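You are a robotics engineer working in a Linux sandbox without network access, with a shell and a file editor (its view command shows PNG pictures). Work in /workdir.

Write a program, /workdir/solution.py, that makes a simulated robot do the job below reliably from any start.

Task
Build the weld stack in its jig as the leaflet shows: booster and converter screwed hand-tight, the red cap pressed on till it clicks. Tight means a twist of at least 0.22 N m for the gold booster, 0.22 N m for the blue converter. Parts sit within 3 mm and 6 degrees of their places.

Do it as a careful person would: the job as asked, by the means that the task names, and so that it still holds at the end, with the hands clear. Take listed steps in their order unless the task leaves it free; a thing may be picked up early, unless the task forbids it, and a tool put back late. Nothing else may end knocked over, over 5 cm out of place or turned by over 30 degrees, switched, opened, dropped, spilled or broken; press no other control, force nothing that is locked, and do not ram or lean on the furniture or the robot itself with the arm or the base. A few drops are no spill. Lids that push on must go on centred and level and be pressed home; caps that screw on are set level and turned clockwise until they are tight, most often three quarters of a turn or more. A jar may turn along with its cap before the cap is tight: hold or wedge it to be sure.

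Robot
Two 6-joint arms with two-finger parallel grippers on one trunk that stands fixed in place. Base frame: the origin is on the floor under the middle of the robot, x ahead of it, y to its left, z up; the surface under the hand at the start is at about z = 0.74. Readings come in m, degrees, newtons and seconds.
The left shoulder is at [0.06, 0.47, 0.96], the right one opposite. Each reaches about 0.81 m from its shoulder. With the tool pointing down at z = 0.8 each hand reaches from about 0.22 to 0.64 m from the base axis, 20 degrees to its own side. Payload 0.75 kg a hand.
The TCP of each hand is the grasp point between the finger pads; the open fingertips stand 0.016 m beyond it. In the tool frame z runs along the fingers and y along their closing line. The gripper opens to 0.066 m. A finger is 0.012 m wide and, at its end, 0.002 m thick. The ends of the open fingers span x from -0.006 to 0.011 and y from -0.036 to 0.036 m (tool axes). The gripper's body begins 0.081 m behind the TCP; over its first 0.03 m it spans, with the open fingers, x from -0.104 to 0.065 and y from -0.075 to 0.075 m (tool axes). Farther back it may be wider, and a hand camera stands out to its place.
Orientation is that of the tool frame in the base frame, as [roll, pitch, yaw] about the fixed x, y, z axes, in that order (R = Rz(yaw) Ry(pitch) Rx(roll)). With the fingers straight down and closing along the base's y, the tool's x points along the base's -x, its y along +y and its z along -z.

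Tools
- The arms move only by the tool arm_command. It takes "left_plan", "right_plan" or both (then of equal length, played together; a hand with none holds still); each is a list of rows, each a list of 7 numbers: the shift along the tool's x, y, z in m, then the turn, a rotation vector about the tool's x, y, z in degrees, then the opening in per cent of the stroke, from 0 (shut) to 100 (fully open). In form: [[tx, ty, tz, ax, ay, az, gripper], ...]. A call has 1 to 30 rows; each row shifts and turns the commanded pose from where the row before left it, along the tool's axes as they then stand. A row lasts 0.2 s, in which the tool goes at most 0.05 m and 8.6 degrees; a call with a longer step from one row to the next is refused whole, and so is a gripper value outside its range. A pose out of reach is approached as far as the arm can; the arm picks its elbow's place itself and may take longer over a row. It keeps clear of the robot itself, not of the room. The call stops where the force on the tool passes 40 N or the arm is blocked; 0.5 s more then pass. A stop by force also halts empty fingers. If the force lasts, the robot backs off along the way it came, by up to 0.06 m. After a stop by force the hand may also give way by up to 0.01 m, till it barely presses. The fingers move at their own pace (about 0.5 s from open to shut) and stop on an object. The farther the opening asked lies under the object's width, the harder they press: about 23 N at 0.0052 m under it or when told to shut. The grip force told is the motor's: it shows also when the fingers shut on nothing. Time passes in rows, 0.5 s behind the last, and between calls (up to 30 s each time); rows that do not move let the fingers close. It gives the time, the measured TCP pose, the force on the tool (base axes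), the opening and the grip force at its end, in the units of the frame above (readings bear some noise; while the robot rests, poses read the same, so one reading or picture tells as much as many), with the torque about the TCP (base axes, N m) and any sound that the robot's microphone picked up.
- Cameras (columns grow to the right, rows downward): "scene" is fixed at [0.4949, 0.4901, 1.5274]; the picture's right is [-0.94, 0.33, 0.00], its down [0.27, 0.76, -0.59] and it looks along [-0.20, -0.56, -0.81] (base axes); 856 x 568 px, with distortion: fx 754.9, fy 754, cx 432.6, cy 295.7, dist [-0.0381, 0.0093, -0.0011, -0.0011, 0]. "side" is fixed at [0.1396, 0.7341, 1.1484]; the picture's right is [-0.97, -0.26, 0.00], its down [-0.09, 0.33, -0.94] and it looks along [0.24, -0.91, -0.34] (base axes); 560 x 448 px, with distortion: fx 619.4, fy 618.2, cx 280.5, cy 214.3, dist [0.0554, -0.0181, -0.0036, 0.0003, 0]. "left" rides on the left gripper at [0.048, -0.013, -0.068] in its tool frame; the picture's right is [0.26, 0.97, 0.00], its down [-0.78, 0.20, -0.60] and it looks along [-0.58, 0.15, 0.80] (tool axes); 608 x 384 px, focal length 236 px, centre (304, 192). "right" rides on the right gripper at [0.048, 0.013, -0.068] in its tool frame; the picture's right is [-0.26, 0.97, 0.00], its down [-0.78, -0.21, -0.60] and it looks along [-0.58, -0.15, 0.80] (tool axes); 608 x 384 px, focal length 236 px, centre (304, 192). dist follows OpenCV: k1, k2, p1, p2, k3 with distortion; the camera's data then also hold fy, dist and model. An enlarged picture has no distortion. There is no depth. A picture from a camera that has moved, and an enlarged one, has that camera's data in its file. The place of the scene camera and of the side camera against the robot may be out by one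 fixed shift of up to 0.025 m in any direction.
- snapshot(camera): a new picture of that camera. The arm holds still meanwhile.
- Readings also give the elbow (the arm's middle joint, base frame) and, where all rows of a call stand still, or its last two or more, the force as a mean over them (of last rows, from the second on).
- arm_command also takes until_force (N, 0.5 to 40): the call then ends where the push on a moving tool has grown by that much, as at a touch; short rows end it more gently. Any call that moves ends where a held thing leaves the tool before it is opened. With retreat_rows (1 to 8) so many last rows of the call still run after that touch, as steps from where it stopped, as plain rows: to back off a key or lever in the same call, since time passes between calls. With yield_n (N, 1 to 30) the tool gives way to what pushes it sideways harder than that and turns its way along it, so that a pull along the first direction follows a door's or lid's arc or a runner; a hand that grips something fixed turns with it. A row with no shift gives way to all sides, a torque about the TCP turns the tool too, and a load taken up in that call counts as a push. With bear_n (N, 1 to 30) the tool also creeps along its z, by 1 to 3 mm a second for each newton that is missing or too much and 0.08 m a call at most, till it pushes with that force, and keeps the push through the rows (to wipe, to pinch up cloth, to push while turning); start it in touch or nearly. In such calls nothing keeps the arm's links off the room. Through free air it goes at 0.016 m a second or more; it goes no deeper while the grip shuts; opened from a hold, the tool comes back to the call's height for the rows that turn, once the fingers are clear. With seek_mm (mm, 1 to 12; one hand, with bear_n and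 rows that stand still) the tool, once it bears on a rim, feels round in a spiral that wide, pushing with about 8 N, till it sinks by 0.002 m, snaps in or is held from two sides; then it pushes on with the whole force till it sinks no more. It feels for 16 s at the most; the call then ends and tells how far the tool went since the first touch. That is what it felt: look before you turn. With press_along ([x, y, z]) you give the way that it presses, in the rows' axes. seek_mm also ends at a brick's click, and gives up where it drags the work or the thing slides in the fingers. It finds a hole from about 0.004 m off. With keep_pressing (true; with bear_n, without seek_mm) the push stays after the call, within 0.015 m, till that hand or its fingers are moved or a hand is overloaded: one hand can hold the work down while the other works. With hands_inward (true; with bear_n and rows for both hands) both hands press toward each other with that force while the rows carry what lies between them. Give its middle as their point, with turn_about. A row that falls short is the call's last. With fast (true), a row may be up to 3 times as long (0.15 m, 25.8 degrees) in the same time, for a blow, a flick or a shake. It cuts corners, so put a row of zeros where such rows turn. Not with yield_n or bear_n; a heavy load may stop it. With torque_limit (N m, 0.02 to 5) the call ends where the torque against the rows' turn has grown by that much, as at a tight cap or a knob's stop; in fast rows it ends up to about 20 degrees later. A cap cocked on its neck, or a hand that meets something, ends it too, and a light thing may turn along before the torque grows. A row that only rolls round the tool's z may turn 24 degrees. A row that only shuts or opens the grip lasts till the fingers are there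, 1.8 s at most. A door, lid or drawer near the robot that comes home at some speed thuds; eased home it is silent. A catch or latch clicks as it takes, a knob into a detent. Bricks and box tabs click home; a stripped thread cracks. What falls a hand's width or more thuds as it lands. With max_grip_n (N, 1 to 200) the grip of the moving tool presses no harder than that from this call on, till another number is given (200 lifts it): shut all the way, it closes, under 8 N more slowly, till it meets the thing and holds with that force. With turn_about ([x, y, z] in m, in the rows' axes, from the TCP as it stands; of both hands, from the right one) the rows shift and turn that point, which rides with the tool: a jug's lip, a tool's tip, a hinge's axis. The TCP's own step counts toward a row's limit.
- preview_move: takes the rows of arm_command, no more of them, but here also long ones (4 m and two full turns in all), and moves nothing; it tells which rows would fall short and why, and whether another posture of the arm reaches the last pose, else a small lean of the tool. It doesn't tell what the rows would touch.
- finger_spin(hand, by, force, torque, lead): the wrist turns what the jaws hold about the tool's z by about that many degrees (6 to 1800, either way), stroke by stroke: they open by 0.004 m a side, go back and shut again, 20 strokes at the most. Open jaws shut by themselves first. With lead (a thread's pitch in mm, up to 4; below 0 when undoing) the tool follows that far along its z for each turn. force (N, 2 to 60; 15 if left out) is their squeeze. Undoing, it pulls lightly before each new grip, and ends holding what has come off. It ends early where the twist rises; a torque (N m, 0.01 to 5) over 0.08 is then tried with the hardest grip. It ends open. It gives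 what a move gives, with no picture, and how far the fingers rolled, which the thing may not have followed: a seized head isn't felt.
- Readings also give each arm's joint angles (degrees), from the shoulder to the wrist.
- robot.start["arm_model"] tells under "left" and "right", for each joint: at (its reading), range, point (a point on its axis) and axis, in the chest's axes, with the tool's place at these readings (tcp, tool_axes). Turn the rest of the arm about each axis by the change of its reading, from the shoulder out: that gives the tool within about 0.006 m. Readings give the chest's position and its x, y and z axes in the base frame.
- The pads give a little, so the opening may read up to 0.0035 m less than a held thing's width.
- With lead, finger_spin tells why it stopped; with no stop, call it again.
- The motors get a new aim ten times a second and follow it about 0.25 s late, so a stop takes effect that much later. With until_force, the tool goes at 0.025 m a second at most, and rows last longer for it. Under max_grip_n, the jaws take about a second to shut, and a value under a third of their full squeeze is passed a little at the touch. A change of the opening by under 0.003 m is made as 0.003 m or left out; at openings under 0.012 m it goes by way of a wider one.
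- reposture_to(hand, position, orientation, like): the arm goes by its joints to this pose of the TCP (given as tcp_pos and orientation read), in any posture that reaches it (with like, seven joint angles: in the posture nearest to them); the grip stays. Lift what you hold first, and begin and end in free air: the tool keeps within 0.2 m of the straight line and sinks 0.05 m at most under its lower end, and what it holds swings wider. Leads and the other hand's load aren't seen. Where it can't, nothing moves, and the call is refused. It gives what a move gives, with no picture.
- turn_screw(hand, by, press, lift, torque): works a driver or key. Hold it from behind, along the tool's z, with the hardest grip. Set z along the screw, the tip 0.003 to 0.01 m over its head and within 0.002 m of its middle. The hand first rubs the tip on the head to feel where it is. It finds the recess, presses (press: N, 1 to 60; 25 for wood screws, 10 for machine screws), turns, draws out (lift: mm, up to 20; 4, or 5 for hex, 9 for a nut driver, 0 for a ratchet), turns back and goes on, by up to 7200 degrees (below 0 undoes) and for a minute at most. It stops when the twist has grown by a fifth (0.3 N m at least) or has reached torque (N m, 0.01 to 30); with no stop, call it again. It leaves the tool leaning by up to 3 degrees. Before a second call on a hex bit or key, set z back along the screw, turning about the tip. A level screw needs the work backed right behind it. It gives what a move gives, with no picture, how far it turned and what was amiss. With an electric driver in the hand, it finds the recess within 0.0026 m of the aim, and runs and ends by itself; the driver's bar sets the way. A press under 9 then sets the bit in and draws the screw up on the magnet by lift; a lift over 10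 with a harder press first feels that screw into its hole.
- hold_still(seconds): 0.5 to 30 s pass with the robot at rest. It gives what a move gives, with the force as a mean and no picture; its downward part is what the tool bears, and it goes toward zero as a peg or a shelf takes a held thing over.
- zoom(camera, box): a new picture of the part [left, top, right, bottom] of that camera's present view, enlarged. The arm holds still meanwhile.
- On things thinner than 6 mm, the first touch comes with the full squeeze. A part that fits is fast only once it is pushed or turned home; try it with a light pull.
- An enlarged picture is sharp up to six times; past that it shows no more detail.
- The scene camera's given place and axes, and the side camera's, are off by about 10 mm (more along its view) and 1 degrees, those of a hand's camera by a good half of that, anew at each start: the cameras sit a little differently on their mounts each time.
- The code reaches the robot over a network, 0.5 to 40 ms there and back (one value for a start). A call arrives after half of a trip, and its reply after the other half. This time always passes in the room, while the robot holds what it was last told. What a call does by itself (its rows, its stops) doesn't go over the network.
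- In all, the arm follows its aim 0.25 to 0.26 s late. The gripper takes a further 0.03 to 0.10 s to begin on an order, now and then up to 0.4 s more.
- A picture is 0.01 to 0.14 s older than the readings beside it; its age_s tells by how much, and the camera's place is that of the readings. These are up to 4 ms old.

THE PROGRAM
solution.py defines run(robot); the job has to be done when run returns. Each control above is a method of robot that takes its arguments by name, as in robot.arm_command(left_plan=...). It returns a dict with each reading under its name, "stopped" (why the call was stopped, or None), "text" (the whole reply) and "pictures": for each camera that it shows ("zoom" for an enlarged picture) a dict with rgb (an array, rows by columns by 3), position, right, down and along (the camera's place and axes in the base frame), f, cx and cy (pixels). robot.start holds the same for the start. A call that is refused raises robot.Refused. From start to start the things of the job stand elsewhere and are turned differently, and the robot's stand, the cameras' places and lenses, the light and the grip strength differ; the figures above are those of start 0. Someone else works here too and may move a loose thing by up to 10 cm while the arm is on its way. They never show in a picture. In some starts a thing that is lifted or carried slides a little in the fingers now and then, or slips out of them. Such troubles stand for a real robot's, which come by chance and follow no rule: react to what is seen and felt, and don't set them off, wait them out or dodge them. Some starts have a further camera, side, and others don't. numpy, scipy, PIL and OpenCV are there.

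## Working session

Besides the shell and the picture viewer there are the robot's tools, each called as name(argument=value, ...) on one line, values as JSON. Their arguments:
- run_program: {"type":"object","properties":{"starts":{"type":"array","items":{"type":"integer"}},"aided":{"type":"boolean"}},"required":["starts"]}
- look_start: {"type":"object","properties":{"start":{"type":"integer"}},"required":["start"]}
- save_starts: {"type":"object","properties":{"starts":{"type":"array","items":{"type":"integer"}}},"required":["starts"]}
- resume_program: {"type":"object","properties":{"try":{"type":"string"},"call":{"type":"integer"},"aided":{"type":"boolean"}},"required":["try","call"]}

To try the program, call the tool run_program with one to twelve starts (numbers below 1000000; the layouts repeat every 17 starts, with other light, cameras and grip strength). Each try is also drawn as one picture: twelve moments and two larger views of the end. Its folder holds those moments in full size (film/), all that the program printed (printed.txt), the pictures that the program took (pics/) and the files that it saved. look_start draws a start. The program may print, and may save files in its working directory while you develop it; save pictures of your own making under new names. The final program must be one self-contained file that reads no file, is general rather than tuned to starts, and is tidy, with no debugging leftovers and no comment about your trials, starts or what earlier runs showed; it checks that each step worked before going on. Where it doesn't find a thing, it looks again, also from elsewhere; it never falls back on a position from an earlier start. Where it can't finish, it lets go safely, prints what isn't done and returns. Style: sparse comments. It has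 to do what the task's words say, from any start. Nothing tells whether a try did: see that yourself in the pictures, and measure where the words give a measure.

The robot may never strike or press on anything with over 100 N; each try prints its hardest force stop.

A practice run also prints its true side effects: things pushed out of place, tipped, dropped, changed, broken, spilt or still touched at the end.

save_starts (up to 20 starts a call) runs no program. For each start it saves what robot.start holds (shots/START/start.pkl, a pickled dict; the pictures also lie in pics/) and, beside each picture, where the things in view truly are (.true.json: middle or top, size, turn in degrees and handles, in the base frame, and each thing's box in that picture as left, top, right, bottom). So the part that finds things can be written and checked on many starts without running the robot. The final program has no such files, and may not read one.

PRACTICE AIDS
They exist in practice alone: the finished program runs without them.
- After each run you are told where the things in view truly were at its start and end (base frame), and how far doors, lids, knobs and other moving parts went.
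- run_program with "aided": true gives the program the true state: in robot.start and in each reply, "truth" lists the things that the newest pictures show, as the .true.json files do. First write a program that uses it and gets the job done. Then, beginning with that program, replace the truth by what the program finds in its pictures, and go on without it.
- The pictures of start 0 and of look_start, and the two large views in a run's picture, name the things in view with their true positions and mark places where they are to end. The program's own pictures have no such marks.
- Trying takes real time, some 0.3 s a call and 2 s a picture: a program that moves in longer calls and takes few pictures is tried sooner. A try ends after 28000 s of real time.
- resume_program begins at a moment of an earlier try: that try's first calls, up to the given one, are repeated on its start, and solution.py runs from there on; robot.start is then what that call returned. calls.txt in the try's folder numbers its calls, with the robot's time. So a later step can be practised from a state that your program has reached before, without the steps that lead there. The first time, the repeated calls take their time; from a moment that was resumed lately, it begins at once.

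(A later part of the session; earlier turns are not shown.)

```bash
cd /workdir && cat src/b_vision.py
```

```text
# ---------------------------------------------------------------- pictures

MAT = np.array([84, 125, 111], np.float32)


class View:
    """A picture, the pose of its camera with that pose's covariance, and the hands as they stood."""

    def __init__(self, picture, camera, doubt, arms, owner=None):
        rgb = np.ascontiguousarray(picture["rgb"], np.uint8)
        self.f = picture["f"]
        self.centre = np.array([picture["cx"], picture["cy"]]) - 0.5
        if np.any(picture.get("dist")):
            lens, ideal = (np.array([[self.f, 0, self.centre[0]], [0, fy, self.centre[1]], [0, 0, 1]])
                           for fy in (picture.get("fy", self.f), self.f))
            rgb = cv2.undistort(rgb, lens, np.array(picture["dist"], float), None, ideal)
        self.rgb = rgb  # dev
        self.image = cv2.GaussianBlur(rgb.astype(np.float32), (0, 0), 0.8)
        self.size = np.array(rgb.shape[1::-1])
        self.camera, self.doubt = camera, doubt
        self.tools = {arm.name: arm.tool() for arm in arms}
        self.hands = [(hull, inv(camera) @ arm.tool() @ T) for arm in arms for hull, T in arm.pieces()
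                      if hull is FINGER or arm is not owner]
        self.masks, self.grain = None, None

    def pixel(self, local):
        return local[..., :2] / np.maximum(local[..., 2:], 1e-4) * self.f + self.centre

    def project(self, points):
        return self.pixel(apply(inv(self.camera), points))

    def on_plane(self, uv, z):
        ray = self.camera[:3, :3] @ np.append((uv - self.centre) / self.f, 1)
        return self.camera[:3, 3] + ray * (z - self.camera[2, 3]) / min(ray[2], -1e-3)

    def scale(self, point):
        """Pixels per metre there."""
        return self.f / max(apply(inv(self.camera), point)[2], 0.01)

    def place(self, thing):
        return self.tools[thing.hand] @ thing.pose if thing.hand else thing.pose

    def shows(self, uv):
        return ((uv > 4) & (uv < self.size - 5)).all(-1)

    def lookup(self, image, uv):
        at = np.clip(np.round(uv).astype(int), 0, self.size - 1)
        return image[at[..., 1], at[..., 0]]

    def mask(self, colour):
        """Pixels of that colour, with the light evened out by the green mat."""
        if self.masks is None:
            hue, sat, val = cv2.split(cv2.cvtColor(self.image / 255, cv2.COLOR_RGB2HSV))
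            green = (hue > 120) & (hue < 185) & (sat > 0.2) & (val > 0.15)
            gain = MAT / np.median(self.image[green], 0) if green.mean() > 0.03 else 1
            hue, sat, val = cv2.split(cv2.cvtColor(self.image * gain / 255, cv2.COLOR_RGB2HSV))
            mat = (hue > 135) & (hue < 182) & (sat > 0.22) & (sat < 0.55)
            self.masks = dict(
                mat=mat,
                blue=(hue > 195) & (hue < 240) & (sat > 0.45),
                gold=(hue > 35) & (hue < 70) & (sat > 0.45),
                copper=(hue > 12) & (hue < 45) & (sat > 0.35),
                red=((hue < 14) | (hue > 348)) & (sat > 0.42) & (val > 0.25),
                pink=((hue < 8) | (hue > 295)) & (sat > 0.1) & (sat < 0.45) & (val > 0.3),
                grey=~mat & (sat < 0.3) & (hue > 100) & (hue < 300) & (val > 0.27) | (sat < 0.08) & (val > 0.4),
                dark=~mat & (sat < 0.3) & (val < 0.48),
                paper=(sat < 0.2) & (val > 0.58))
        return self.masks[colour]

    def agreement(self, trace, span):
        """How well the traced edges meet edges of their direction, for each shift up to span."""
        if self.grain is None:
            soft = cv2.GaussianBlur(self.image, (0, 0), 2)
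            gx, gy = (cv2.Sobel(soft, cv2.CV_32F, *d) / 8 for d in ((1, 0), (0, 1)))
            xx, xy, yy = (gx * gx).sum(2), (gx * gy).sum(2), (gy * gy).sum(2)
            self.grain = np.stack([xx - yy, 2 * xy]) / (xx + yy + 9)
        a, b = np.pad(self.grain, ((0, 0), (span, span), (span, span)))
        n = 2 * span + 1
        score = np.zeros((n, n), np.float32)
        for (u, v), (nx, ny) in zip(np.round(trace.uv).astype(int).tolist(), trace.normal.tolist()):
            score += a[v:v + n, u:u + n] * (nx * nx - ny * ny) + b[v:v + n, u:u + n] * (2 * nx * ny)
        return score / (len(trace.uv) + 10)


class Trace:
    """The visible edge points of a thing at T (in the camera's frame) and the picture's edges near them."""

    def __init__(self, view, thing, T, blockers, reach):
        self.view = view
        eye = inv(T)[:3, 3]
        edges = [edge for solid in thing.solids for edge in solid.edges(eye)]
        points, tangents = (np.vstack(column) for column in zip(*edges))
        local = apply(T, points)
        keep = (local[:, 2] > 0.01) & view.shows(view.pixel(local))
        for solid, S in [(solid, T) for solid in thing.solids] + blockers:
            back = inv(S)
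            start = apply(back, local[keep])
            keep[keep] = ~solid.blocks(start, unit(back[:3, 3] - start), norm(local[keep], axis=1))
        self.share = keep.mean()
        self.points, self.uv = points[keep], view.pixel(local[keep])
        tangent = unit(view.pixel(local[keep] + tangents[keep] @ T[:3, :3].T * 1e-4) - self.uv)
        self.normal = tangent[:, ::-1] * (1, -1)
        self.offsets = self.strength = np.zeros((len(self.uv), 1))
        if len(self.uv) and reach:
            self.find_edges(tangent, int(np.ceil(reach)) + 2)

    def find_edges(self, tangent, reach):
        steps = np.arange(-reach, reach + 1.0)
        line = self.uv[:, None] + self.normal[:, None] * steps[:, None]
        profile = np.mean([cv2.remap(self.view.image, (line + tangent[:, None] * k).astype(np.float32), None,
                                     cv2.INTER_LINEAR, borderMode=cv2.BORDER_REPLICATE)
                           for k in (-2.5, 0, 2.5)], 0)
        slope = norm(profile[:, 2:] - profile[:, :-2], axis=2) / 2
        a, b, c = slope[:, :-2], slope[:, 1:-1], slope[:, 2:]
        peaks = np.where((b >= a) & (b > c), b, 0)
        offsets = steps[2:-2] + (a - c) / np.minimum(2 * (a - 2 * b + c), -1e-6)
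        best = np.argsort(-peaks, 1)[:, :4]
        self.offsets = np.take_along_axis(offsets, best, 1)
        peaks = np.take_along_axis(peaks, best, 1)
        self.strength = peaks ** 2 / (peaks ** 2 + 16)

    def linearise(self, T):
        """How far the points have moved along their normals, and the slopes by camera and by thing."""
        local = apply(T, self.points)
        depth = np.maximum(local[:, 2:], 1e-3)
        slope = np.hstack([self.normal, -(self.normal * local[:, :2]).sum(1, keepdims=True) / depth])
        slope *= self.view.f / depth
        own = slope @ T[:3, :3]
        gone = ((self.view.pixel(local) - self.uv) * self.normal).sum(1)
        return gone, -np.hstack([slope, np.cross(local, slope)]), np.hstack([own, np.cross(self.points, own)])

    def pull(self, gone, sigma):
        off = self.offsets - gone[:, None]
        weight = self.strength * np.exp(-0.5 * np.minimum((off / sigma) ** 2, 80))
        total = weight.sum(1)
        return (weight * off).sum(1) / (total + 1e-12), total / (total + 0.15)


class Fit:
    """Shifts cameras and things, within their covariances, till model edges lie on picture edges."""

    def __init__(self, views, doubts, others=()):
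        self.views, self.things, self.others = views, list(doubts), others
        self.prior = np.linalg.inv(block_diag(*[view.doubt for view in views], *doubts.values()))
        self.moves = {item: np.eye(4) for item in views + self.things}
        self.traces, self.found, self.information = {}, {}, self.prior

    def camera(self, view):
        return view.camera @ self.moves[view]

    def pose(self, thing):
        return thing.pose @ self.moves[thing]

    def seen(self, view, thing):
        return inv(self.camera(view)) @ view.place(thing) @ self.moves.get(thing, np.eye(4))

    def trace(self, reach):
        for view, thing in itertools.product(self.views, self.things):
            blockers = [(solid, self.seen(view, other)) for other in [*self.things, *self.others]
                        if other is not thing for solid in other.solids]
            hands = view.hands if len(thing.bounds) else []
            self.traces[view, thing] = Trace(view, thing, self.seen(view, thing), blockers + hands, reach)

    def step(self, sigma, shift=None):
        items = list(self.moves)
        H = self.prior.copy()
        b = -self.prior @ np.concatenate([logm(move) for move in self.moves.values()])
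        for (view, thing), trace in self.traces.items():
            gone, *slopes = trace.linearise(self.seen(view, thing))
            pull, weight = trace.pull(gone, sigma) if shift is None else (trace.normal @ shift - gone, gone * 0 + 1)
            self.found[view, thing] = weight
            J = np.hstack(slopes)
            rows = np.concatenate([6 * items.index(item) + np.arange(6) for item in (view, thing)])
            H[np.ix_(rows, rows)] += J.T @ (J * weight[:, None]) / (2 * sigma) ** 2
            b[rows] += J.T @ (weight * pull) / (2 * sigma) ** 2
        for item, change in zip(items, np.linalg.solve(H, b).reshape(-1, 6)):
            self.moves[item] = self.moves[item] @ expm(change)
        self.information = H

    def solve(self, reach=8, finest=0.8):
        sigma = reach / 2
        while True:
            self.trace(max(2.5 * sigma, 3))
            for _ in range(5):
                self.step(sigma)
            if sigma <= finest:
                return self
            sigma = max(0.55 * sigma, finest)

    def quality(self, thing=None, view=None):
        """The share of edge points that met an edge."""
        weights = np.concatenate([w for (v, t), w in self.found.items() if thing in (t, None) and view in (v, None)])
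        return weights.sum() / (len(weights) + 8)

    def covariance(self, item):
        k = 6 * list(self.moves).index(item)
        return np.linalg.inv(self.information)[k:k + 6, k:k + 6]


def locate(view, guesses, span, others=(), tries=3):
    """The best fit among guesses (thing, covariance), each tried up to span pixels away."""
    starts = []
    for thing, doubt in guesses:
        fit = Fit([view], {thing: doubt}, others)
        fit.trace(0)
        score = view.agreement(fit.traces[view, thing], int(span))
        for _ in range(1 + tries // len(guesses)):
            v, u = np.unravel_index(score.argmax(), score.shape)
            starts.append((score[v, u], fit, np.array([u, v]) - int(span)))
            cv2.circle(score, (int(u), int(v)), 8, -9, -1)
    fits = []
    for _, fit, shift in sorted(starts, key=lambda start: -start[0])[:tries]:
        fit = copy.copy(fit)
        fit.moves, fit.traces, fit.found = dict(fit.moves), dict(fit.traces), {}
        for _ in range(3):
            fit.step(5, shift)
        fits.append(fit.solve(12))
    return max(fits, key=Fit.quality)
```

```bash
cd /workdir && cat src/c_arm.py
```

```text
# ---------------------------------------------------------------- one arm

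UPPER_ARM, FOREARM, WRIST_TO_TCP = np.hypot(0.3, 0.05955), 0.3, 0.1997
ELBOW_BEND = np.arctan2(0.05955, 0.3)
LOWEST = np.array([-170, -95, 26, -165, -100, -168]) * DEG
HIGHEST = np.array([170, 66, 160, 165, 120, 168]) * DEG
STROKE = 66 * MM
FINGER = Hull((16, -1.7, 8.7, 0, 1.7), (-15, -12.5, 14.5, 2.9, 15.2), (-32, -17, 19, 4.5, 22),
              (-52, -22, 24, 6, 26), (-76, -13, 15, 6, 28))
RAIL = Hull((-75, -25, 28, -75, 75), (-101, -25, 28, -75, 75))
HOUSING = Hull((-90, -108, -55, -24, 24), (-140, -108, -25, -24, 24))
CAMERA = Hull((-60, 40, 67, -13, 13), (-92, 28, 67, -13, 13))
WRIST = Hull((-101, -26, 26, -30, 30), (-225, -26, 26, -30, 30))


def fingertips(opening):
    """The finger edges that the hand's own camera sees."""
    edges = np.array([[(8.7, 0.05, 16.1), (-1.65, -0.05, 15.8)], [(-1.65, -0.05, 15.8), (-12.5, 2.9, -15)],
                      [(8.1, 1.6, 16.3), (14.5, 15.2, -15)]]) + (0, opening / MM / 2, 0)
    return Thing("fingertips", [Wire(edges * (1, side, 1)) for side in (1, -1)])


class Arm:
    """Joint angles q are as read. The calibration holds joint offsets, camera seat and base shift."""

    def __init__(self, robot, name):
        self.robot, self.name = robot, name
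        self.side = 1 if name == "right" else -1
        self.shoulder = np.array([0.06, -0.47 * self.side, 0.96])
        self.calibration = np.zeros(15)
        self.aim, self.grip, self.weight, self.droop, self.heard = None, 100, 0, np.zeros(6), ""
        self.read(robot.start)
        picture = robot.start["pictures"][name]
        self.mount = inv(self.reading) @ camera_pose(picture)
        self.lens = picture["f"], np.array([picture["cx"], picture["cy"]]), np.array(picture["rgb"].shape[1::-1])

    def chain(self, q):
        """The tool's pose, the joints' axes and a point on each."""
        q = q * (self.side, 1, 1, self.side, 1, self.side)
        waist = rot_z(q[0])
        elbow = self.shoulder + (waist @ rot_y(q[1] + ELBOW_BEND))[:, 2] * UPPER_ARM
        forearm = waist @ rot_y(q[1] + q[2]) @ rot_z(q[3])
        wrist = elbow + forearm[:, 2] * FOREARM
        hand = forearm @ rot_y(q[4]) @ rot_z(q[5])
        axes = np.array([UP * self.side, waist[:, 1], waist[:, 1], forearm[:, 2] * self.side, forearm[:, 1],
                         hand[:, 2] * self.side])
        points = np.array([self.shoulder, self.shoulder, elbow, wrist, wrist, wrist])
        return pose(hand, wrist + hand[:, 2] * WRIST_TO_TCP), axes, points

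    def jacobian(self, q):
        T, axes, points = self.chain(q)
        return np.vstack([np.cross(axes, T[:3, 3] - points).T, axes.T])

    def tool(self, q=None):
        q = self.q if q is None else q
        return moved(self.chain(q + self.calibration[:6])[0], self.calibration[12:])

    def seat(self):
        return self.mount @ expm(self.calibration[6:12])

    def camera(self, q=None):
        return self.tool(q) @ self.seat()

    def pieces(self, opening=None):
        half = (self.opening if opening is None else opening) / 2
        fingers = [(FINGER, pose(np.diag([1, side, 1]), (0, side * half, 0))) for side in (1, -1)]
        camera = CAMERA, pose(p=(0, 13 * MM * self.side, 0))
        return fingers + [camera] + [(hull, np.eye(4)) for hull in (RAIL, HOUSING, WRIST)]

    def joints(self, T, near=None):
        """The readings at which the tool truly stands at T, or None."""
        wrist = T[:3, 3] - T[:3, 2] * WRIST_TO_TCP - self.calibration[12:] - self.shoulder
        cos = (wrist @ wrist - UPPER_ARM ** 2 - FOREARM ** 2) / (2 * UPPER_ARM * FOREARM)
        if abs(cos) > 1:
            return None
        bend, waist = np.arccos(cos), heading(wrist)
        lift = angle(UP, wrist) - np.arctan2(FOREARM * np.sin(bend), UPPER_ARM + FOREARM * cos)
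        M = (rot_z(waist) @ rot_y(lift + bend)).T @ T[:3, :3]
        options = [np.array([waist * self.side, lift - ELBOW_BEND, bend + ELBOW_BEND,
                             self.side * np.arctan2(k * M[1, 2], k * M[0, 2]), k * angle(UP, M[:, 2]),
                             self.side * np.arctan2(k * M[2, 1], -k * M[2, 0])]) - self.calibration[:6]
                   for k in (1, -1)]
        if near is None:
            options = [q for q in options if (q > LOWEST).all() and (q < HIGHEST).all()]
            return min(options, key=lambda q: abs(q[3]) + 0.3 * abs(q[5]), default=None)
        q = min(options, key=lambda q: norm(q - near))
        return q if (q > LOWEST - 4 * DEG).all() and (q < HIGHEST + 4 * DEG).all() and norm(q - near) < 2 else None

    def read(self, reply):
        def get(key):
            return np.array(reply[f"{self.name}_{key}"], float)

        self.reading = pose(Rotation.from_euler("xyz", get("orientation"), degrees=True).as_matrix(), get("tcp_pos"))
        self.opening, self.torque = float(get("opening")), get("wrist_torque")
        self.heard += str(reply.get("heard", ""))
        self.force = get("mean force" if f"{self.name}_mean force" in reply else "force")
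        q = get("joint angles")[[0, 1, 3, 4, 5, 6]] * DEG
        T = self.chain(q)[0]
        error = np.concatenate([self.reading[:3, 3] - T[:3, 3], logm(self.reading @ inv(T))[3:]])
        weight = np.repeat([10.0, 1.0], 3)
        J = self.jacobian(q) * weight[:, None]
        self.q = q + np.linalg.solve(J.T @ J + np.eye(6), J.T @ (error * weight))
        return reply

    def slack(self, q):
        """The command's lead over a resting joint: its middle from gravity, its half width from friction."""
        T, axes, points = self.chain(q)
        elbow, wrist, tcp = (np.cross(p - points, axes)[:, 2] for p in (points[2], points[3], T[:3, 3]))
        sag = -(elbow * (0, 1.35, 0, 0, 0, 0) + wrist * (0, 2.2, 1.45, 0, 0, 0) + tcp * (0, 0, 0, 2.5, 1.25, 0)
                + tcp * (0, 0.23, 0.15, 0.55, 0.2, 0) * self.weight)
        band = np.array([0.12, 0.43 + 0.46 * abs(sag[1]), 0.34, 0.16, 0.26, 0.16])
        return sag * DEG + self.droop, band * DEG

    def lead(self, q, start=None, state=None):
        """The command that takes each joint through its dead band to q, and where in the band it ends."""
        sag, band = self.slack(q)
        if start is None:
            start, state = self.q, self.state()
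        way = np.clip((q - start) / (0.1 * DEG), -1, 1)
        state = np.where(state * np.sign(way) > 1, state, state + abs(way) * (np.sign(way) - state))
        return q + sag + band * state, state

    def state(self):
        if self.aim is None:
            return np.zeros(6)
        sag, band = self.slack(self.q)
        return np.clip((self.aim_joints() - self.q - sag) / band, -1.3, 1.3)

    def aim_joints(self):
        q = self.q
        for _ in range(4):
            T = self.chain(q)[0]
            error = np.concatenate([self.aim[:3, 3] - T[:3, 3], logm(self.aim @ inv(T))[3:]])
            J = self.jacobian(q)
            q = q + np.linalg.solve(J.T @ J + 1e-5 * np.eye(6), J.T @ error)
        return q

    def command(self, q, halvings=3):
        """Sets the command anew, moving by the joints; a way that is refused is taken in halves."""
        T = self.chain(q)[0]
        try:
            reply = self.robot.reposture_to(
                hand=self.name, position=T[:3, 3].tolist(), like=np.insert(q / DEG, 2, 0).tolist(),
                orientation=Rotation.from_matrix(T[:3, :3]).as_euler("xyz", degrees=True).tolist())
        except self.robot.Refused as refusal:
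            if not halvings:
                raise Trouble(f"the {self.name} arm can't move there: {refusal}")
            self.command((self.q + q) / 2, halvings - 1)
            return self.command(q, halvings - 1)
        self.aim = None
        if self.read(reply)["stopped"]:
            raise Trouble(f"the {self.name} arm was stopped: {reply['stopped']}")
        self.aim = T

    def jump(self, q):
        far = abs(q - self.q) > 3 * DEG
        self.command(self.lead(q)[0])
        self.droop -= np.clip(np.where(far, self.q - q, 0), -DEG, DEG) * (0, 0.5, 0.2, 0, 0.1, 0)

    def play(self, aims, **options):
        """Runs the command through these poses, a row each. Returns the last reply."""
        if self.aim is None:
            self.command(self.lead(self.q)[0])
        rows = []
        for aim in aims:
            step = logm(inv(self.aim) @ aim)
            for left in range(1 + int(max(norm(step[:3]) / 0.04, norm(step[3:]) / (8 * DEG))), 0, -1):
                step = logm(inv(self.aim) @ aim) / left
                row = np.concatenate([step[:3].round(4), (step[3:] / DEG).round(2)])
                self.aim = self.aim @ expm(np.concatenate([row[:3], row[3:] * DEG]))
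                rows.append([*row.tolist(), float(self.grip)])
        for k in range(0, len(rows), 30):
            reply = self.read(self.robot.arm_command(**{f"{self.name}_plan": rows[k:k + 30]}, **options))
            if reply["stopped"]:
                note("stopped", reply["stopped"])  # dev
                self.aim = None
                break
        return reply

    def follow(self, poses, **options):
        """Takes the tool through these true poses, making up for sag and friction."""
        aims, q, state = [], self.q, self.state()
        for T in poses:
            start, q = q, self.joints(T, q)
            if q is None:
                raise Trouble(f"out of the {self.name} arm's reach")
            command, state = self.lead(q, start, state)
            aims.append(self.chain(command)[0])
        return self.play(aims, **options)

    def shift(self, by, step=8 * MM):
        start, count = self.tool(), 1 + int(norm(by) / step)
        self.follow([moved(start, by * (k + 1) / count) for k in range(count)])

    def nudge(self, by, rows=1):
        """Shifts the command without turning it, which the joints follow most evenly."""
        return self.play([moved(self.aim, by)] * rows)

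    def easy_way(self):
        """The way down on which waist, shoulder and elbow all keep turning one way."""
        _, axes, points = self.chain(self.q)
        waist, shoulder, elbow = unit(np.cross(axes[:3], points[3] - points[:3]))
        return unit(1.3 * shoulder + elbow + 0.25 * waist)

    def reach(self, T):
        for _ in range(3):
            self.follow([T])
            miss = logm(inv(T) @ self.tool())
            if norm(miss[:3]) < 2 * MM and norm(miss[3:]) < 0.5 * DEG:
                break

    def glide(self, goal, point, way, finest=0.5 * MM):
        """Takes this point of the tool along way to the goal. Returns by how much it is off at the end.

        It is steered only as far as shoulder and elbow needn't turn back, and goes slowly at the end,
        so that the joints creep and don't jerk.
        """
        start = self.tool()
        self.follow([moved(start, way * k * MM) for k in (1, 2, 3, 3)])
        free = self.force
        for _ in range(40):
            off = goal - apply(self.tool(), point)
            along = off @ way
            note("  glide %.1f" % (along / MM), ((off - way * along) / MM).round(1), self.force)  # dev
            if along < 0.6 * finest or (free - self.force) @ way > 7:
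                break
            step = np.clip(along / 5, finest, 4 * MM)
            aside = 0.7 * (off - way * along)
            sideways = rot_z(heading(self.tool()[:3, 3] - self.shoulder))[:, 1]
            sideways = sideways * (sideways @ aside)
            rates = np.linalg.inv(self.jacobian(self.q))[1:3, :3]
            against = min((-(rates @ (aside - sideways)) / (rates @ way * step)).max(), 4)
            self.nudge(way * step + sideways + (aside - sideways) / max(against, 1), 5 if along < 8 * MM else 3)
        return off

    def sink(self, depth, limit):
        """Goes straight down by depth, or till the push from below has grown by limit."""
        start, free = self.tool()[2, 3], self.force[2]
        for _ in range(int(depth / MM) + 15):
            gone = start - self.tool()[2, 3]
            note("  sink %.1f" % (gone / MM), (self.tool()[:3, 3] / MM).round(1), self.force)  # dev
            if gone > depth or self.force[2] - free > limit:
                break
            self.nudge(-UP * (0.7 if gone < 3 * MM else 1.5) * MM, 4)

    def bear_down(self, limit):
        """Presses ever harder, keeping the tool over its place, till a snap is heard or the limit is reached."""
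        start, self.heard = self.tool(), ""
        for _ in range(45):
            snapped = "snap" in self.heard or "click" in self.heard
            drift = (self.tool() - start)[:3, 3] * (1, 1, 0)
            note("  bear", ((self.tool() - start)[:3, 3] / MM).round(1), self.force, self.heard)  # dev
            if self.force[2] > limit or norm(drift) > 6 * MM or self.nudge(-UP * 2.5 * MM - drift, 4)["stopped"] or snapped:
                break
        self.relax()
        return snapped

    def relax(self):
        """Puts the command in the middle of the dead bands, where the arm doesn't creep."""
        self.play([self.chain(self.q + self.slack(self.q)[0])[0]])

    def set_opening(self, width):
        self.grip = np.clip(width / STROKE * 100, 0, 100)
        if self.aim is None:
            self.command(self.lead(self.q)[0])
        for _ in range(4):
            before = self.opening
            self.play([self.aim] * 2)
            if abs(self.opening - width) < 1.5 * MM or (abs(self.opening - before) < 0.3 * MM and _):
                break


def camera_pose(picture):
    axes = np.array([picture["right"], picture["down"], picture["along"]]).T
    return pose(Rotation.from_matrix(axes).as_matrix(), picture["position"])
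```

```bash
cd /workdir && cat src/d_cell.py
```

```text
# ---------------------------------------------------------------- the work place

PLATFORM_FRONT, PLATFORM_TOP = 0.195, 0.838
LEAFLET_LEAN = 30 * DEG
CELL = 3 * MM
GRID = np.stack(np.meshgrid(np.arange(0.15, 0.8, CELL), np.arange(-0.62, 0.62, CELL), indexing="ij"), -1)
FIXED = spread(0.01, 0.01)
OUTLOOKS = (0, 0), (-0.03, 0.1), (0.14, 0.08), (0.05, -0.06)
ON_TABLE = (25, 25, 0.2), (0.2, 0.2, 25)


def disc_mean(image, outer, inner=0):
    n = int(outer / CELL) + 1
    radius = np.hypot(*np.ogrid[-n:n + 1, -n:n + 1]) * CELL
    kernel = ((radius <= outer) & (radius >= inner)).astype(np.float32)
    return cv2.filter2D(image.astype(np.float32), -1, kernel / kernel.sum())


class Cell:
    """Both arms, the cameras and what is known of the things."""

    def __init__(self, robot):
        self.robot = robot
        self.arms = [Arm(robot, "right"), Arm(robot, "left")]
        (self.jig, self.horn, self.booster, self.converter, self.ring, self.cap, self.washers, self.holder,
         self.leaflet) = make_things()
        self.things = [self.jig, self.holder, self.horn, self.booster, self.converter, self.ring, self.cap,
                       *self.washers]
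        self.built = []
        self.floor = TABLE + 0.09
        self.scene = camera_pose(robot.start["pictures"]["scene"])
        self.sightings, self.overview, self.top = [], [], None

    def other(self, arm):
        return self.arms[arm is self.arms[0]]

    def nearest(self, point):
        return sorted(self.arms, key=lambda arm: norm((point - arm.shoulder)[:2]))

    def known(self, *without):
        return [thing for thing in self.things if thing.pose is not None and thing not in without]

    def held(self, arm):
        return [thing for thing in self.things if thing.hand == arm.name]

    # ------------------------------------------------------------ keeping clear

    def body(self, arm, q, opening=None):
        """Points on the hand and the forearm, and the room that each needs."""
        points = np.vstack([apply(T, hull.points) for hull, T in arm.pieces(opening)])
        room = np.clip((10 * MM - points[:, 2]) * 0.08, 0, 8 * MM)
        _, _, (*_, elbow, wrist, _, _) = arm.chain(q)
        return (np.vstack([apply(arm.tool(q), points), np.linspace(elbow, wrist, 6)]),
                np.append(room, np.full(6, 45 * MM)))

    def clearance(self, arm, q, opening=None, ignore=(), load=(), alone=False):
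        """The gap between this arm, with the load's points (tool frame), and everything else."""
        points, room = self.body(arm, q, opening)
        if len(load):
            points, room = np.vstack([points, apply(arm.tool(q), load)]), np.append(room, np.zeros(len(load)))
        gaps = [points[:, 2] - self.floor,
                np.maximum(points[:, 0] - PLATFORM_FRONT, points[:, 2] - PLATFORM_TOP) - 5 * MM]
        if self.leaflet.pose is not None:
            gaps.append(self.leaflet.distance(points) - 5 * MM)
        gap = (np.min(gaps, 0) - room).min()
        for thing in self.known(*ignore):
            if not thing.hand:
                near = norm(points - thing.middle(), axis=1) - thing.size - room < gap
                if near.any():
                    gap = min(gap, (thing.distance(points[near]) - room[near]).min())
        if not alone:
            others, their_room = self.body(self.other(arm), self.other(arm).q)
            apart = norm(points[::3, None] - others[::3], axis=2) - room[::3, None] - their_room[::3]
            gap = min(gap, apart.min() - 20 * MM)
        return gap

    def load(self, arm):
        return np.vstack([apply(thing.pose, thing.skin()) for thing in self.held(arm)] + [np.zeros((0, 3))])

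    def travel(self, arm, goal):
        """Moves by the joints, over whatever is in the way."""
        if goal is None:
            raise Trouble(f"out of the {arm.name} arm's reach")
        load = self.load(arm)

        def gap(q):
            return self.clearance(arm, q, load=load)

        def margins(route):
            for a, b in zip(route, route[1:]):
                length = abs((b - a) * (0.7, 0.7, 0.5, 0.2, 0.25, 0.1)).sum()
                for t in np.linspace(0, 1, 3 + int(length / 0.03))[1:]:
                    q = a + t * (b - a)
                    wanted = [end + 0.1 * abs((q - at) * (0.7, 0.7, 0.5, 0.2, 0.25, 0.1)).sum() for at, end in ends]
                    yield gap(q) - min(22 * MM, *wanted)

        ends = [(q, gap(q) - 3 * MM) for q in (arm.q, goal)]
        raised = np.array([0, -DEG, 0, 0, 0, 0])
        lifts = sorted(itertools.product((0, 7, 16, 30), repeat=2), key=sum)
        stations = [[], [arm.joints(self.parking(arm))]]
        for least, via, (first, last) in itertools.product((0, -12 * MM), stations, lifts):
            route = [arm.q] + [arm.q + raised * first] * bool(first) + via + [goal + raised * last] * bool(last) + [goal]
            if all(q[1] > LOWEST[1] for q in route) and all(spare > least for spare in margins(route)):
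                for q in route[1:]:
                    arm.jump(q)
                return
        raise Trouble(f"no free way for the {arm.name} arm")

    # ------------------------------------------------------------ looking

    def shoot(self, arm, target=None, half=None):
        """A picture of that hand's camera, enlarged to half this size around the target if one is given."""
        reply = self.robot.hold_still(seconds=0.5)
        for each in self.arms:
            each.read(reply)
        if target is None:
            picture = self.robot.snapshot(camera=arm.name)["pictures"][arm.name]
        else:
            f, centre, size = arm.lens
            local = apply(inv(arm.camera()), target)
            span = size / size[1] * np.clip(f * half / max(local[2], 0.03), size[1] / 12, size[1] / 2)
            middle = np.clip(local[:2] / max(local[2], 0.03) * f + centre, span, size - span)
            box = np.concatenate([middle - span, middle + span]).round().astype(int)
            picture = self.robot.zoom(camera=arm.name, box=box.tolist())["pictures"]["zoom"]
        return View(picture, arm.camera(), spread(0.7, 0.15), self.arms, arm)

    def vantage(self, arm, target, distance, swing, tilt, roll=0):
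        """Joints for a look at the target, as near as can be to this distance and these angles (degrees)."""
        sight = arm.seat() @ pose(p=unit(np.array([0, -0.5, 1])))
        changes = itertools.product((0, 8, -8, 16, -16, 26), (0, 12, -12, 25, -25), (0, 0.04, 0.08, 0.13))
        for lean, turn, back in sorted(changes, key=lambda c: abs(c[0]) + 0.6 * abs(c[1]) + 200 * c[2]):
            azimuth = heading(target - arm.shoulder) + (swing + turn) * DEG * arm.side
            R = leaning(azimuth, (tilt + lean) * DEG) @ rot_z(roll * DEG * arm.side)
            eye = arm.seat()[:3, 3]
            q = arm.joints(pose(R, target - R @ (eye + (sight[:3, 3] - eye) * (distance + back))))
            if q is not None and self.clearance(arm, q) > 20 * MM:
                return q
        raise Trouble(f"the {arm.name} hand can't get a view")

    def look(self, arm, target, half, *where):
        self.travel(arm, self.vantage(arm, target, *where))
        return self.shoot(arm, target, half)

    @staticmethod
    def parking(arm, aside=0.0, ahead=0.0):
        """High up on its own side, looking over the table."""
        R = leaning(arm.side * 58 * DEG, 27 * DEG) @ rot_z(arm.side * 40 * DEG)
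        return pose(R, (0.13 + ahead, -arm.side * (0.2 + aside), 1.25))

    def park(self, arm, *where):
        if norm(arm.tool()[:3, 3] - self.parking(arm, *where)[:3, 3]) > 0.03:
            self.travel(arm, arm.joints(self.parking(arm, *where)))

    # ------------------------------------------------------------ calibration

    def calibrate(self):
        for arm in self.arms:
            arm.set_opening(STROKE)
            self.park(arm)
        for arm in self.arms:
            self.sight_fingers(arm)
        self.find_jig()
        for arm in self.arms:
            self.park(self.other(arm))
            seen = 0
            for where in ((0.28, 15, 30), (0.24, -45, 25), (0.22, 0, 15, 60), (0.22, 50, 22), (0.25, 10, 55),
                          (0.22, -10, 15, -60), (0.3, 25, 40, -30), (0.26, -25, 45, 30)):
                view = self.look(arm, self.jig.middle(), 0.085 if seen > 1 else 0.11, *where)
                seen += self.sight_jig(arm, self.fit_jig(view, self.jig.pose, seen < 3))
            if seen < 5:
                raise Trouble(f"the {arm.name} camera doesn't see the jig well enough")

    def sight_fingers(self, arm):
        view = self.shoot(arm, apply(arm.tool(), UP * 8 * MM), 36 * MM)
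        view.doubt = spread(7, 0.7)
        tips = fingertips(arm.opening).at(arm.tool())
        fits = []
        for depth, aside in itertools.product((0, -7, 7), (0, -6, 6)):
            start = copy.copy(view)
            start.camera = view.camera @ pose(p=np.array([aside, 0, depth]) * MM)
            fits.append(locate(start, [(tips, FIXED)], 80, tries=1))
        fit = max(fits, key=Fit.quality)
        show("fingers", fit)  # dev
        if fit.quality() < 0.5:
            raise Trouble(f"the {arm.name} camera doesn't show its fingers")
        self.add_sighting(arm, fit, None)

    def fit_jig(self, view, T, rough):
        view.doubt = spread(12, 3)
        offsets = itertools.product((0, -4, 4, -8, 8), (0, -14, 14, -28, 28)) if rough else [(0, 0)]
        return locate(view, [(self.jig.at(T @ pose(rot_z(yaw * DEG), UP * z * MM)), FIXED) for yaw, z in offsets], 100)

    def sight_jig(self, arm, fit):
        show("jig", fit)  # dev
        if fit.quality() < 0.55:
            return False
        self.add_sighting(arm, fit, arm.q)
        return True

    def add_sighting(self, arm, fit, q):
        """Notes where the camera was against the jig (or the fingers, without q) and calibrates anew."""
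        view, thing = fit.views[0], fit.things[0]
        noise = fit.covariance(view) * 3 + (spread(0.05, 0.05) if q is None else spread(0.25, 0.08))
        self.sightings.append((arm, q, inv(fit.seen(view, thing)), np.linalg.cholesky(np.linalg.inv(noise)).T))
        jig = self.jig.pose if self.jig.pose is not None else np.eye(4)
        sd = np.concatenate([np.array([1, 0.5, 0.5, 3, 2, 3]) * DEG, np.full(3, 6 * MM), np.full(3, 0.6 * DEG),
                             np.full(3, 5 * MM)])

        def errors(x):
            self.arms[0].calibration, self.arms[1].calibration = x[:15] * sd, x[15:30] * sd
            frame = pose(rot_z(x[32] * DEG) @ jig[:3, :3], jig[:3, 3] + (x[30] * MM, x[31] * MM, 0))
            if self.jig.pose is not None:
                self.jig.pose = frame
            misses = [weight @ logm(inv(seen) @ (arm.seat() if q is None else inv(frame) @ arm.camera(q)))
                      for arm, q, seen, weight in self.sightings]
            return np.concatenate([x[:30], x[30:] / 100] + [m / (1 + m @ m / 30) ** 0.25 for m in misses])

        start = np.concatenate([arm.calibration / sd for arm in self.arms] + [np.zeros(3)])
        errors(least_squares(errors, start, method="lm", max_nfev=250).x)

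    def find_jig(self):
        self.jig.pose, self.sightings = None, [sighting for sighting in self.sightings if sighting[1] is None]
        for where, arm in itertools.product(OUTLOOKS, self.arms):
            self.park(self.other(arm))
            self.park(arm, *where)
            for point in self.peaks(self.heat(self.jig, [self.shoot(arm)]))[:2]:
                view = self.look(arm, point + UP * 0.01, 0.15, 0.36, 0, 28)
                point = [*self.peaks(self.heat(self.jig, [view])), point][0]
                view.doubt = spread(3, 0.3)
                fit = locate(view, self.guesses(self.jig, point), 80, tries=4)
                T = fit.pose(fit.things[0])
                T = pose(rot_z(heading(T[:3, 0])), (*T[:2, 3], TABLE))
                fit = self.fit_jig(view, T, True)
                show("find jig", fit)  # dev
                if fit.quality() > 0.62:
                    self.jig.pose = T
                    view.camera = T @ inv(fit.seen(view, fit.things[0]))
                    self.sight_jig(arm, Fit([view], {self.jig: FIXED}).solve())
                    return
        raise Trouble("the jig isn't to be seen")

    # ------------------------------------------------------------ finding things

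    def survey(self, *where):
        """New pictures of the whole table."""
        for arm in self.arms:
            self.park(arm, *where)
        self.overview = [self.shoot(arm) for arm in self.arms]
        picture = self.robot.snapshot(camera="scene")["pictures"]["scene"]
        view = View(picture, self.scene, spread(18, 1), self.arms)
        fit = locate(view, [(self.jig, FIXED)], 60, self.known(self.jig))
        show("scene", fit)  # dev
        if fit.quality() > 0.5:
            view.camera = fit.camera(view)
            self.overview.append(view)
        if self.top is None:
            self.top = self.table_top(self.overview)

    def uncovered(self, view, things):
        """The pixels that neither these things nor the hands cover."""
        clouds = [apply(T, hull.points) for hull, T in view.hands]
        clouds += [apply(inv(view.camera) @ view.place(thing), thing.skin()) for thing in things]
        free = np.zeros(view.size[::-1], np.uint8)
        free[2:-2, 2:-2] = 1
        for cloud in clouds:
            uv = view.pixel(cloud[cloud[:, 2] > 4 * MM])
            if len(uv) > 2:
                outline = cv2.convexHull(np.clip(uv, -5000, 5000).astype(np.int32))
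                cv2.fillConvexPoly(free, outline, 0)
                cv2.polylines(free, [outline], True, 0, 3)
        return free > 0

    @staticmethod
    def table_top(views):
        """The places within the outline of the mat."""
        points = np.dstack([GRID, np.full(GRID.shape[:2], TABLE)])
        mat = [view.lookup(view.mask("mat"), uv) & view.shows(uv) for view in views for uv in [view.project(points)]]
        mat = cv2.morphologyEx(np.any(mat, 0).astype(np.uint8), cv2.MORPH_OPEN, np.ones((9, 9)))
        outlines = cv2.findContours(mat, cv2.RETR_EXTERNAL, cv2.CHAIN_APPROX_SIMPLE)[0]
        if not outlines:
            return mat
        return cv2.fillConvexPoly(mat * 0, cv2.convexHull(max(outlines, key=cv2.contourArea)), 1)

    def heat(self, thing, views, others=()):
        """For each place on the table, how much the colours there look like that thing."""
        cover = [t for t in (self.jig, self.leaflet, *self.built, *others) if t.pose is not None and t is not thing]
        radius = 0.8 * thing.radius + 2 * MM if thing is not self.horn else 20 * MM
        rim = 1.25 * thing.size + 6 * MM
        z = TABLE + (64 * MM if thing is self.horn else min(thing.height / 2, 22 * MM))
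        total, weight, top = 0, 0, self.table_top(views)
        for view in views:
            eye = view.camera[:3, 3]
            uv = view.project(np.dstack([GRID, np.full(GRID.shape[:2], z)]))
            behind = (eye[:2] + (GRID - eye[:2]) * (eye[2] - TABLE) / (eye[2] - z) - GRID[0, 0]) / CELL
            free = view.lookup(self.uncovered(view, cover), uv)
            free &= cv2.remap(top, behind[..., ::-1].astype(np.float32), None, cv2.INTER_NEAREST) > 0
            colour = view.lookup(view.mask(thing.colour), uv) & free
            around = disc_mean(colour, rim + 12 * MM, rim) / (disc_mean(free, rim + 12 * MM, rim) + 0.05)
            total += np.maximum(disc_mean(colour, radius) - 0.7 * around, 0)
            weight += disc_mean(free, radius)
        return total / (weight + 0.5)

    @staticmethod
    def peaks(heat):
        heat, points = heat.astype(np.float32), []
        while len(points) < 4 and heat.max() > 0.08:
            i, j = np.unravel_index(heat.argmax(), heat.shape)
            points.append(np.append(GRID[i, j], TABLE))
            cv2.circle(heat, (int(j), int(i)), int(0.04 / CELL), 0, -1)
        return points

    @staticmethod
    def guesses(thing, point):
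        """The ways that the thing may rest with its middle over the point."""
        guesses = []
        for rest in thing.rests:
            round_one = abs(rest[2, 2]) > 0.99 and not thing.turn
            for yaw in range(0, 1 if round_one else thing.turn if rest[2, 2] > 0.99 else 360, 12):
                T = pose(rot_z(yaw * DEG)) @ rest
                T = moved(T, (*(point - thing.middle(T))[:2], TABLE))
                guesses.append((thing.at(T), spread(*ON_TABLE, T[:3, :3])))
        return guesses

    def coloured(self, view, thing):
        """The share of the thing's middle part in the picture that has its colour."""
        middle = thing.middle(view.place(thing))
        points = middle + 0.8 * (apply(view.place(thing), thing.skin()) - middle)
        uv = view.project(points)
        free = view.lookup(self.uncovered(view, []), uv)
        return view.lookup(view.mask(thing.colour), uv)[free].sum() / (free.sum() + 1)

    def inspect(self, thing, point):
        """Looks closely for the thing near that point; notes its pose if it is there."""
        target = point + UP * min(thing.height / 2, 0.03)
        for arm, swing in zip(self.nearest(point), (0, 10)):
            try:
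                view = self.look(arm, target, thing.size + 0.035, 0.24, swing, 22)
            except Trouble:
                continue
            fit = locate(view, self.guesses(thing, point), 25 * MM * view.scale(target), self.known(thing), tries=5)
            found = thing.at(fit.pose(fit.things[0]))
            show(f"inspect {thing.name} colour {self.coloured(view, found):.2f}", fit)  # dev
            if fit.quality() > 0.45 and self.coloured(view, found) > 0.25:
                thing.pose = found.pose
                return True
            self.park(arm)
        return False

    def find(self, thing):
        thing.pose = thing.hand = None
        for where in (None, *OUTLOOKS):
            if where:
                self.survey(*where)
            if any(self.inspect(thing, point) for point in self.peaks(self.heat(thing, self.overview, self.known(*self.washers)))):
                return
        raise Trouble(f"the {thing.name} isn't to be seen")

    def find_leaflet(self):
        """Fits the leaflet's foot: paper just behind it, and mat before and beside it."""
        across = np.linspace(-0.2, 0.2, 11)
        slope = np.tan(LEAFLET_LEAN)
        paper = np.array([(z * slope, y, z) for z in (0.008, 0.02) for y in across]
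                         + [(z * slope, y, z) for z in (0.05, 0.1, 0.15) for y in (-0.203, 0.203)])
        bare = np.array([(x, y, 0) for x in (-0.006, -0.02) for y in across]
                        + [(z * slope, y, z) for z in (0.02, 0.05, 0.1, 0.15) for y in (-0.22, 0.22)])
        free = [self.uncovered(view, []) for view in self.overview]
        best = np.array([0.65, 0, 0])
        for span in ((0.16, 0.3, 0.15), (0.02, 0.04, 0.06), (0.006, 0.012, 0.02)):
            tries = best + np.array(list(itertools.product(*(np.linspace(-s, s, n) for s, n in zip(span, (25, 21, 7))))))
            turns = Rotation.from_euler("z", tries[:, 2]).as_matrix()
            score = 0
            for points, sign in ((paper, 1), (bare, -1)):
                world = np.einsum("nij,kj->nki", turns, points) + (tries * (1, 1, 0) + UP * TABLE)[:, None]
                for view, usable in zip(self.overview, free):
                    vote = (view.mask("paper") * 1.0 - view.mask("mat")) * usable
                    score += sign * view.lookup(vote, view.project(world)).sum(1)
            best = tries[score.argmax()]
        note("leaflet", best, score.max())  # dev
        self.leaflet.pose = pose(rot_z(best[2]) @ rot_y(LEAFLET_LEAN), (*best[:2], TABLE)) @ pose(p=(0.1, 0, 0))

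    def lose(self, thing):
        if thing not in self.built:
            thing.pose = thing.hand = None

    def find_washers(self):
        """Those not yet built in are looked for on the holder's pegs, then on the table."""
        self.find(self.holder)
        pegs = [self.holder.pose @ pose(p=(x * MM, 0, 15 * MM)) for x in (29, -29)]
        view = self.look(self.nearest(self.holder.middle())[0], self.holder.middle(), 0.08, 0.24, 0, 22)
        pegs = [T for T in pegs if self.coloured(view, self.washers[0].at(T)) > 0.4]
        for washer in self.washers:
            if washer not in self.built:
                washer.pose = pegs.pop(0) if pegs else None
                if washer.pose is None:
                    self.find(washer)

    def refresh(self):
        """Looks over the table, and closely at each loose thing that doesn't show where it was."""
        def unmoved(thing):
            if thing.pose is None:
                return False
            heat = self.heat(thing, self.overview, self.known(*self.washers))
            there = heat[norm(GRID - thing.middle()[:2], axis=2) < 8 * MM].max(initial=0)
            note("  unmoved?", thing.name, "%.2f of %.2f" % (there, heat.max()))  # dev
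            return there > max(0.8 * heat.max(), 0.15)

        self.survey()
        if self.leaflet.pose is None:
            self.find_leaflet()
        washers = [washer for washer in self.washers if washer not in self.built]
        if washers and (not unmoved(self.holder) or any(washer.pose is None for washer in washers)):
            self.floor = TABLE + 0.09
            self.find_washers()
        for thing in (self.ring, self.horn, self.cap, self.booster, self.converter):
            if thing not in self.built and not unmoved(thing):
                self.floor = TABLE + 0.09
                self.find(thing)
        self.floor = TABLE
```

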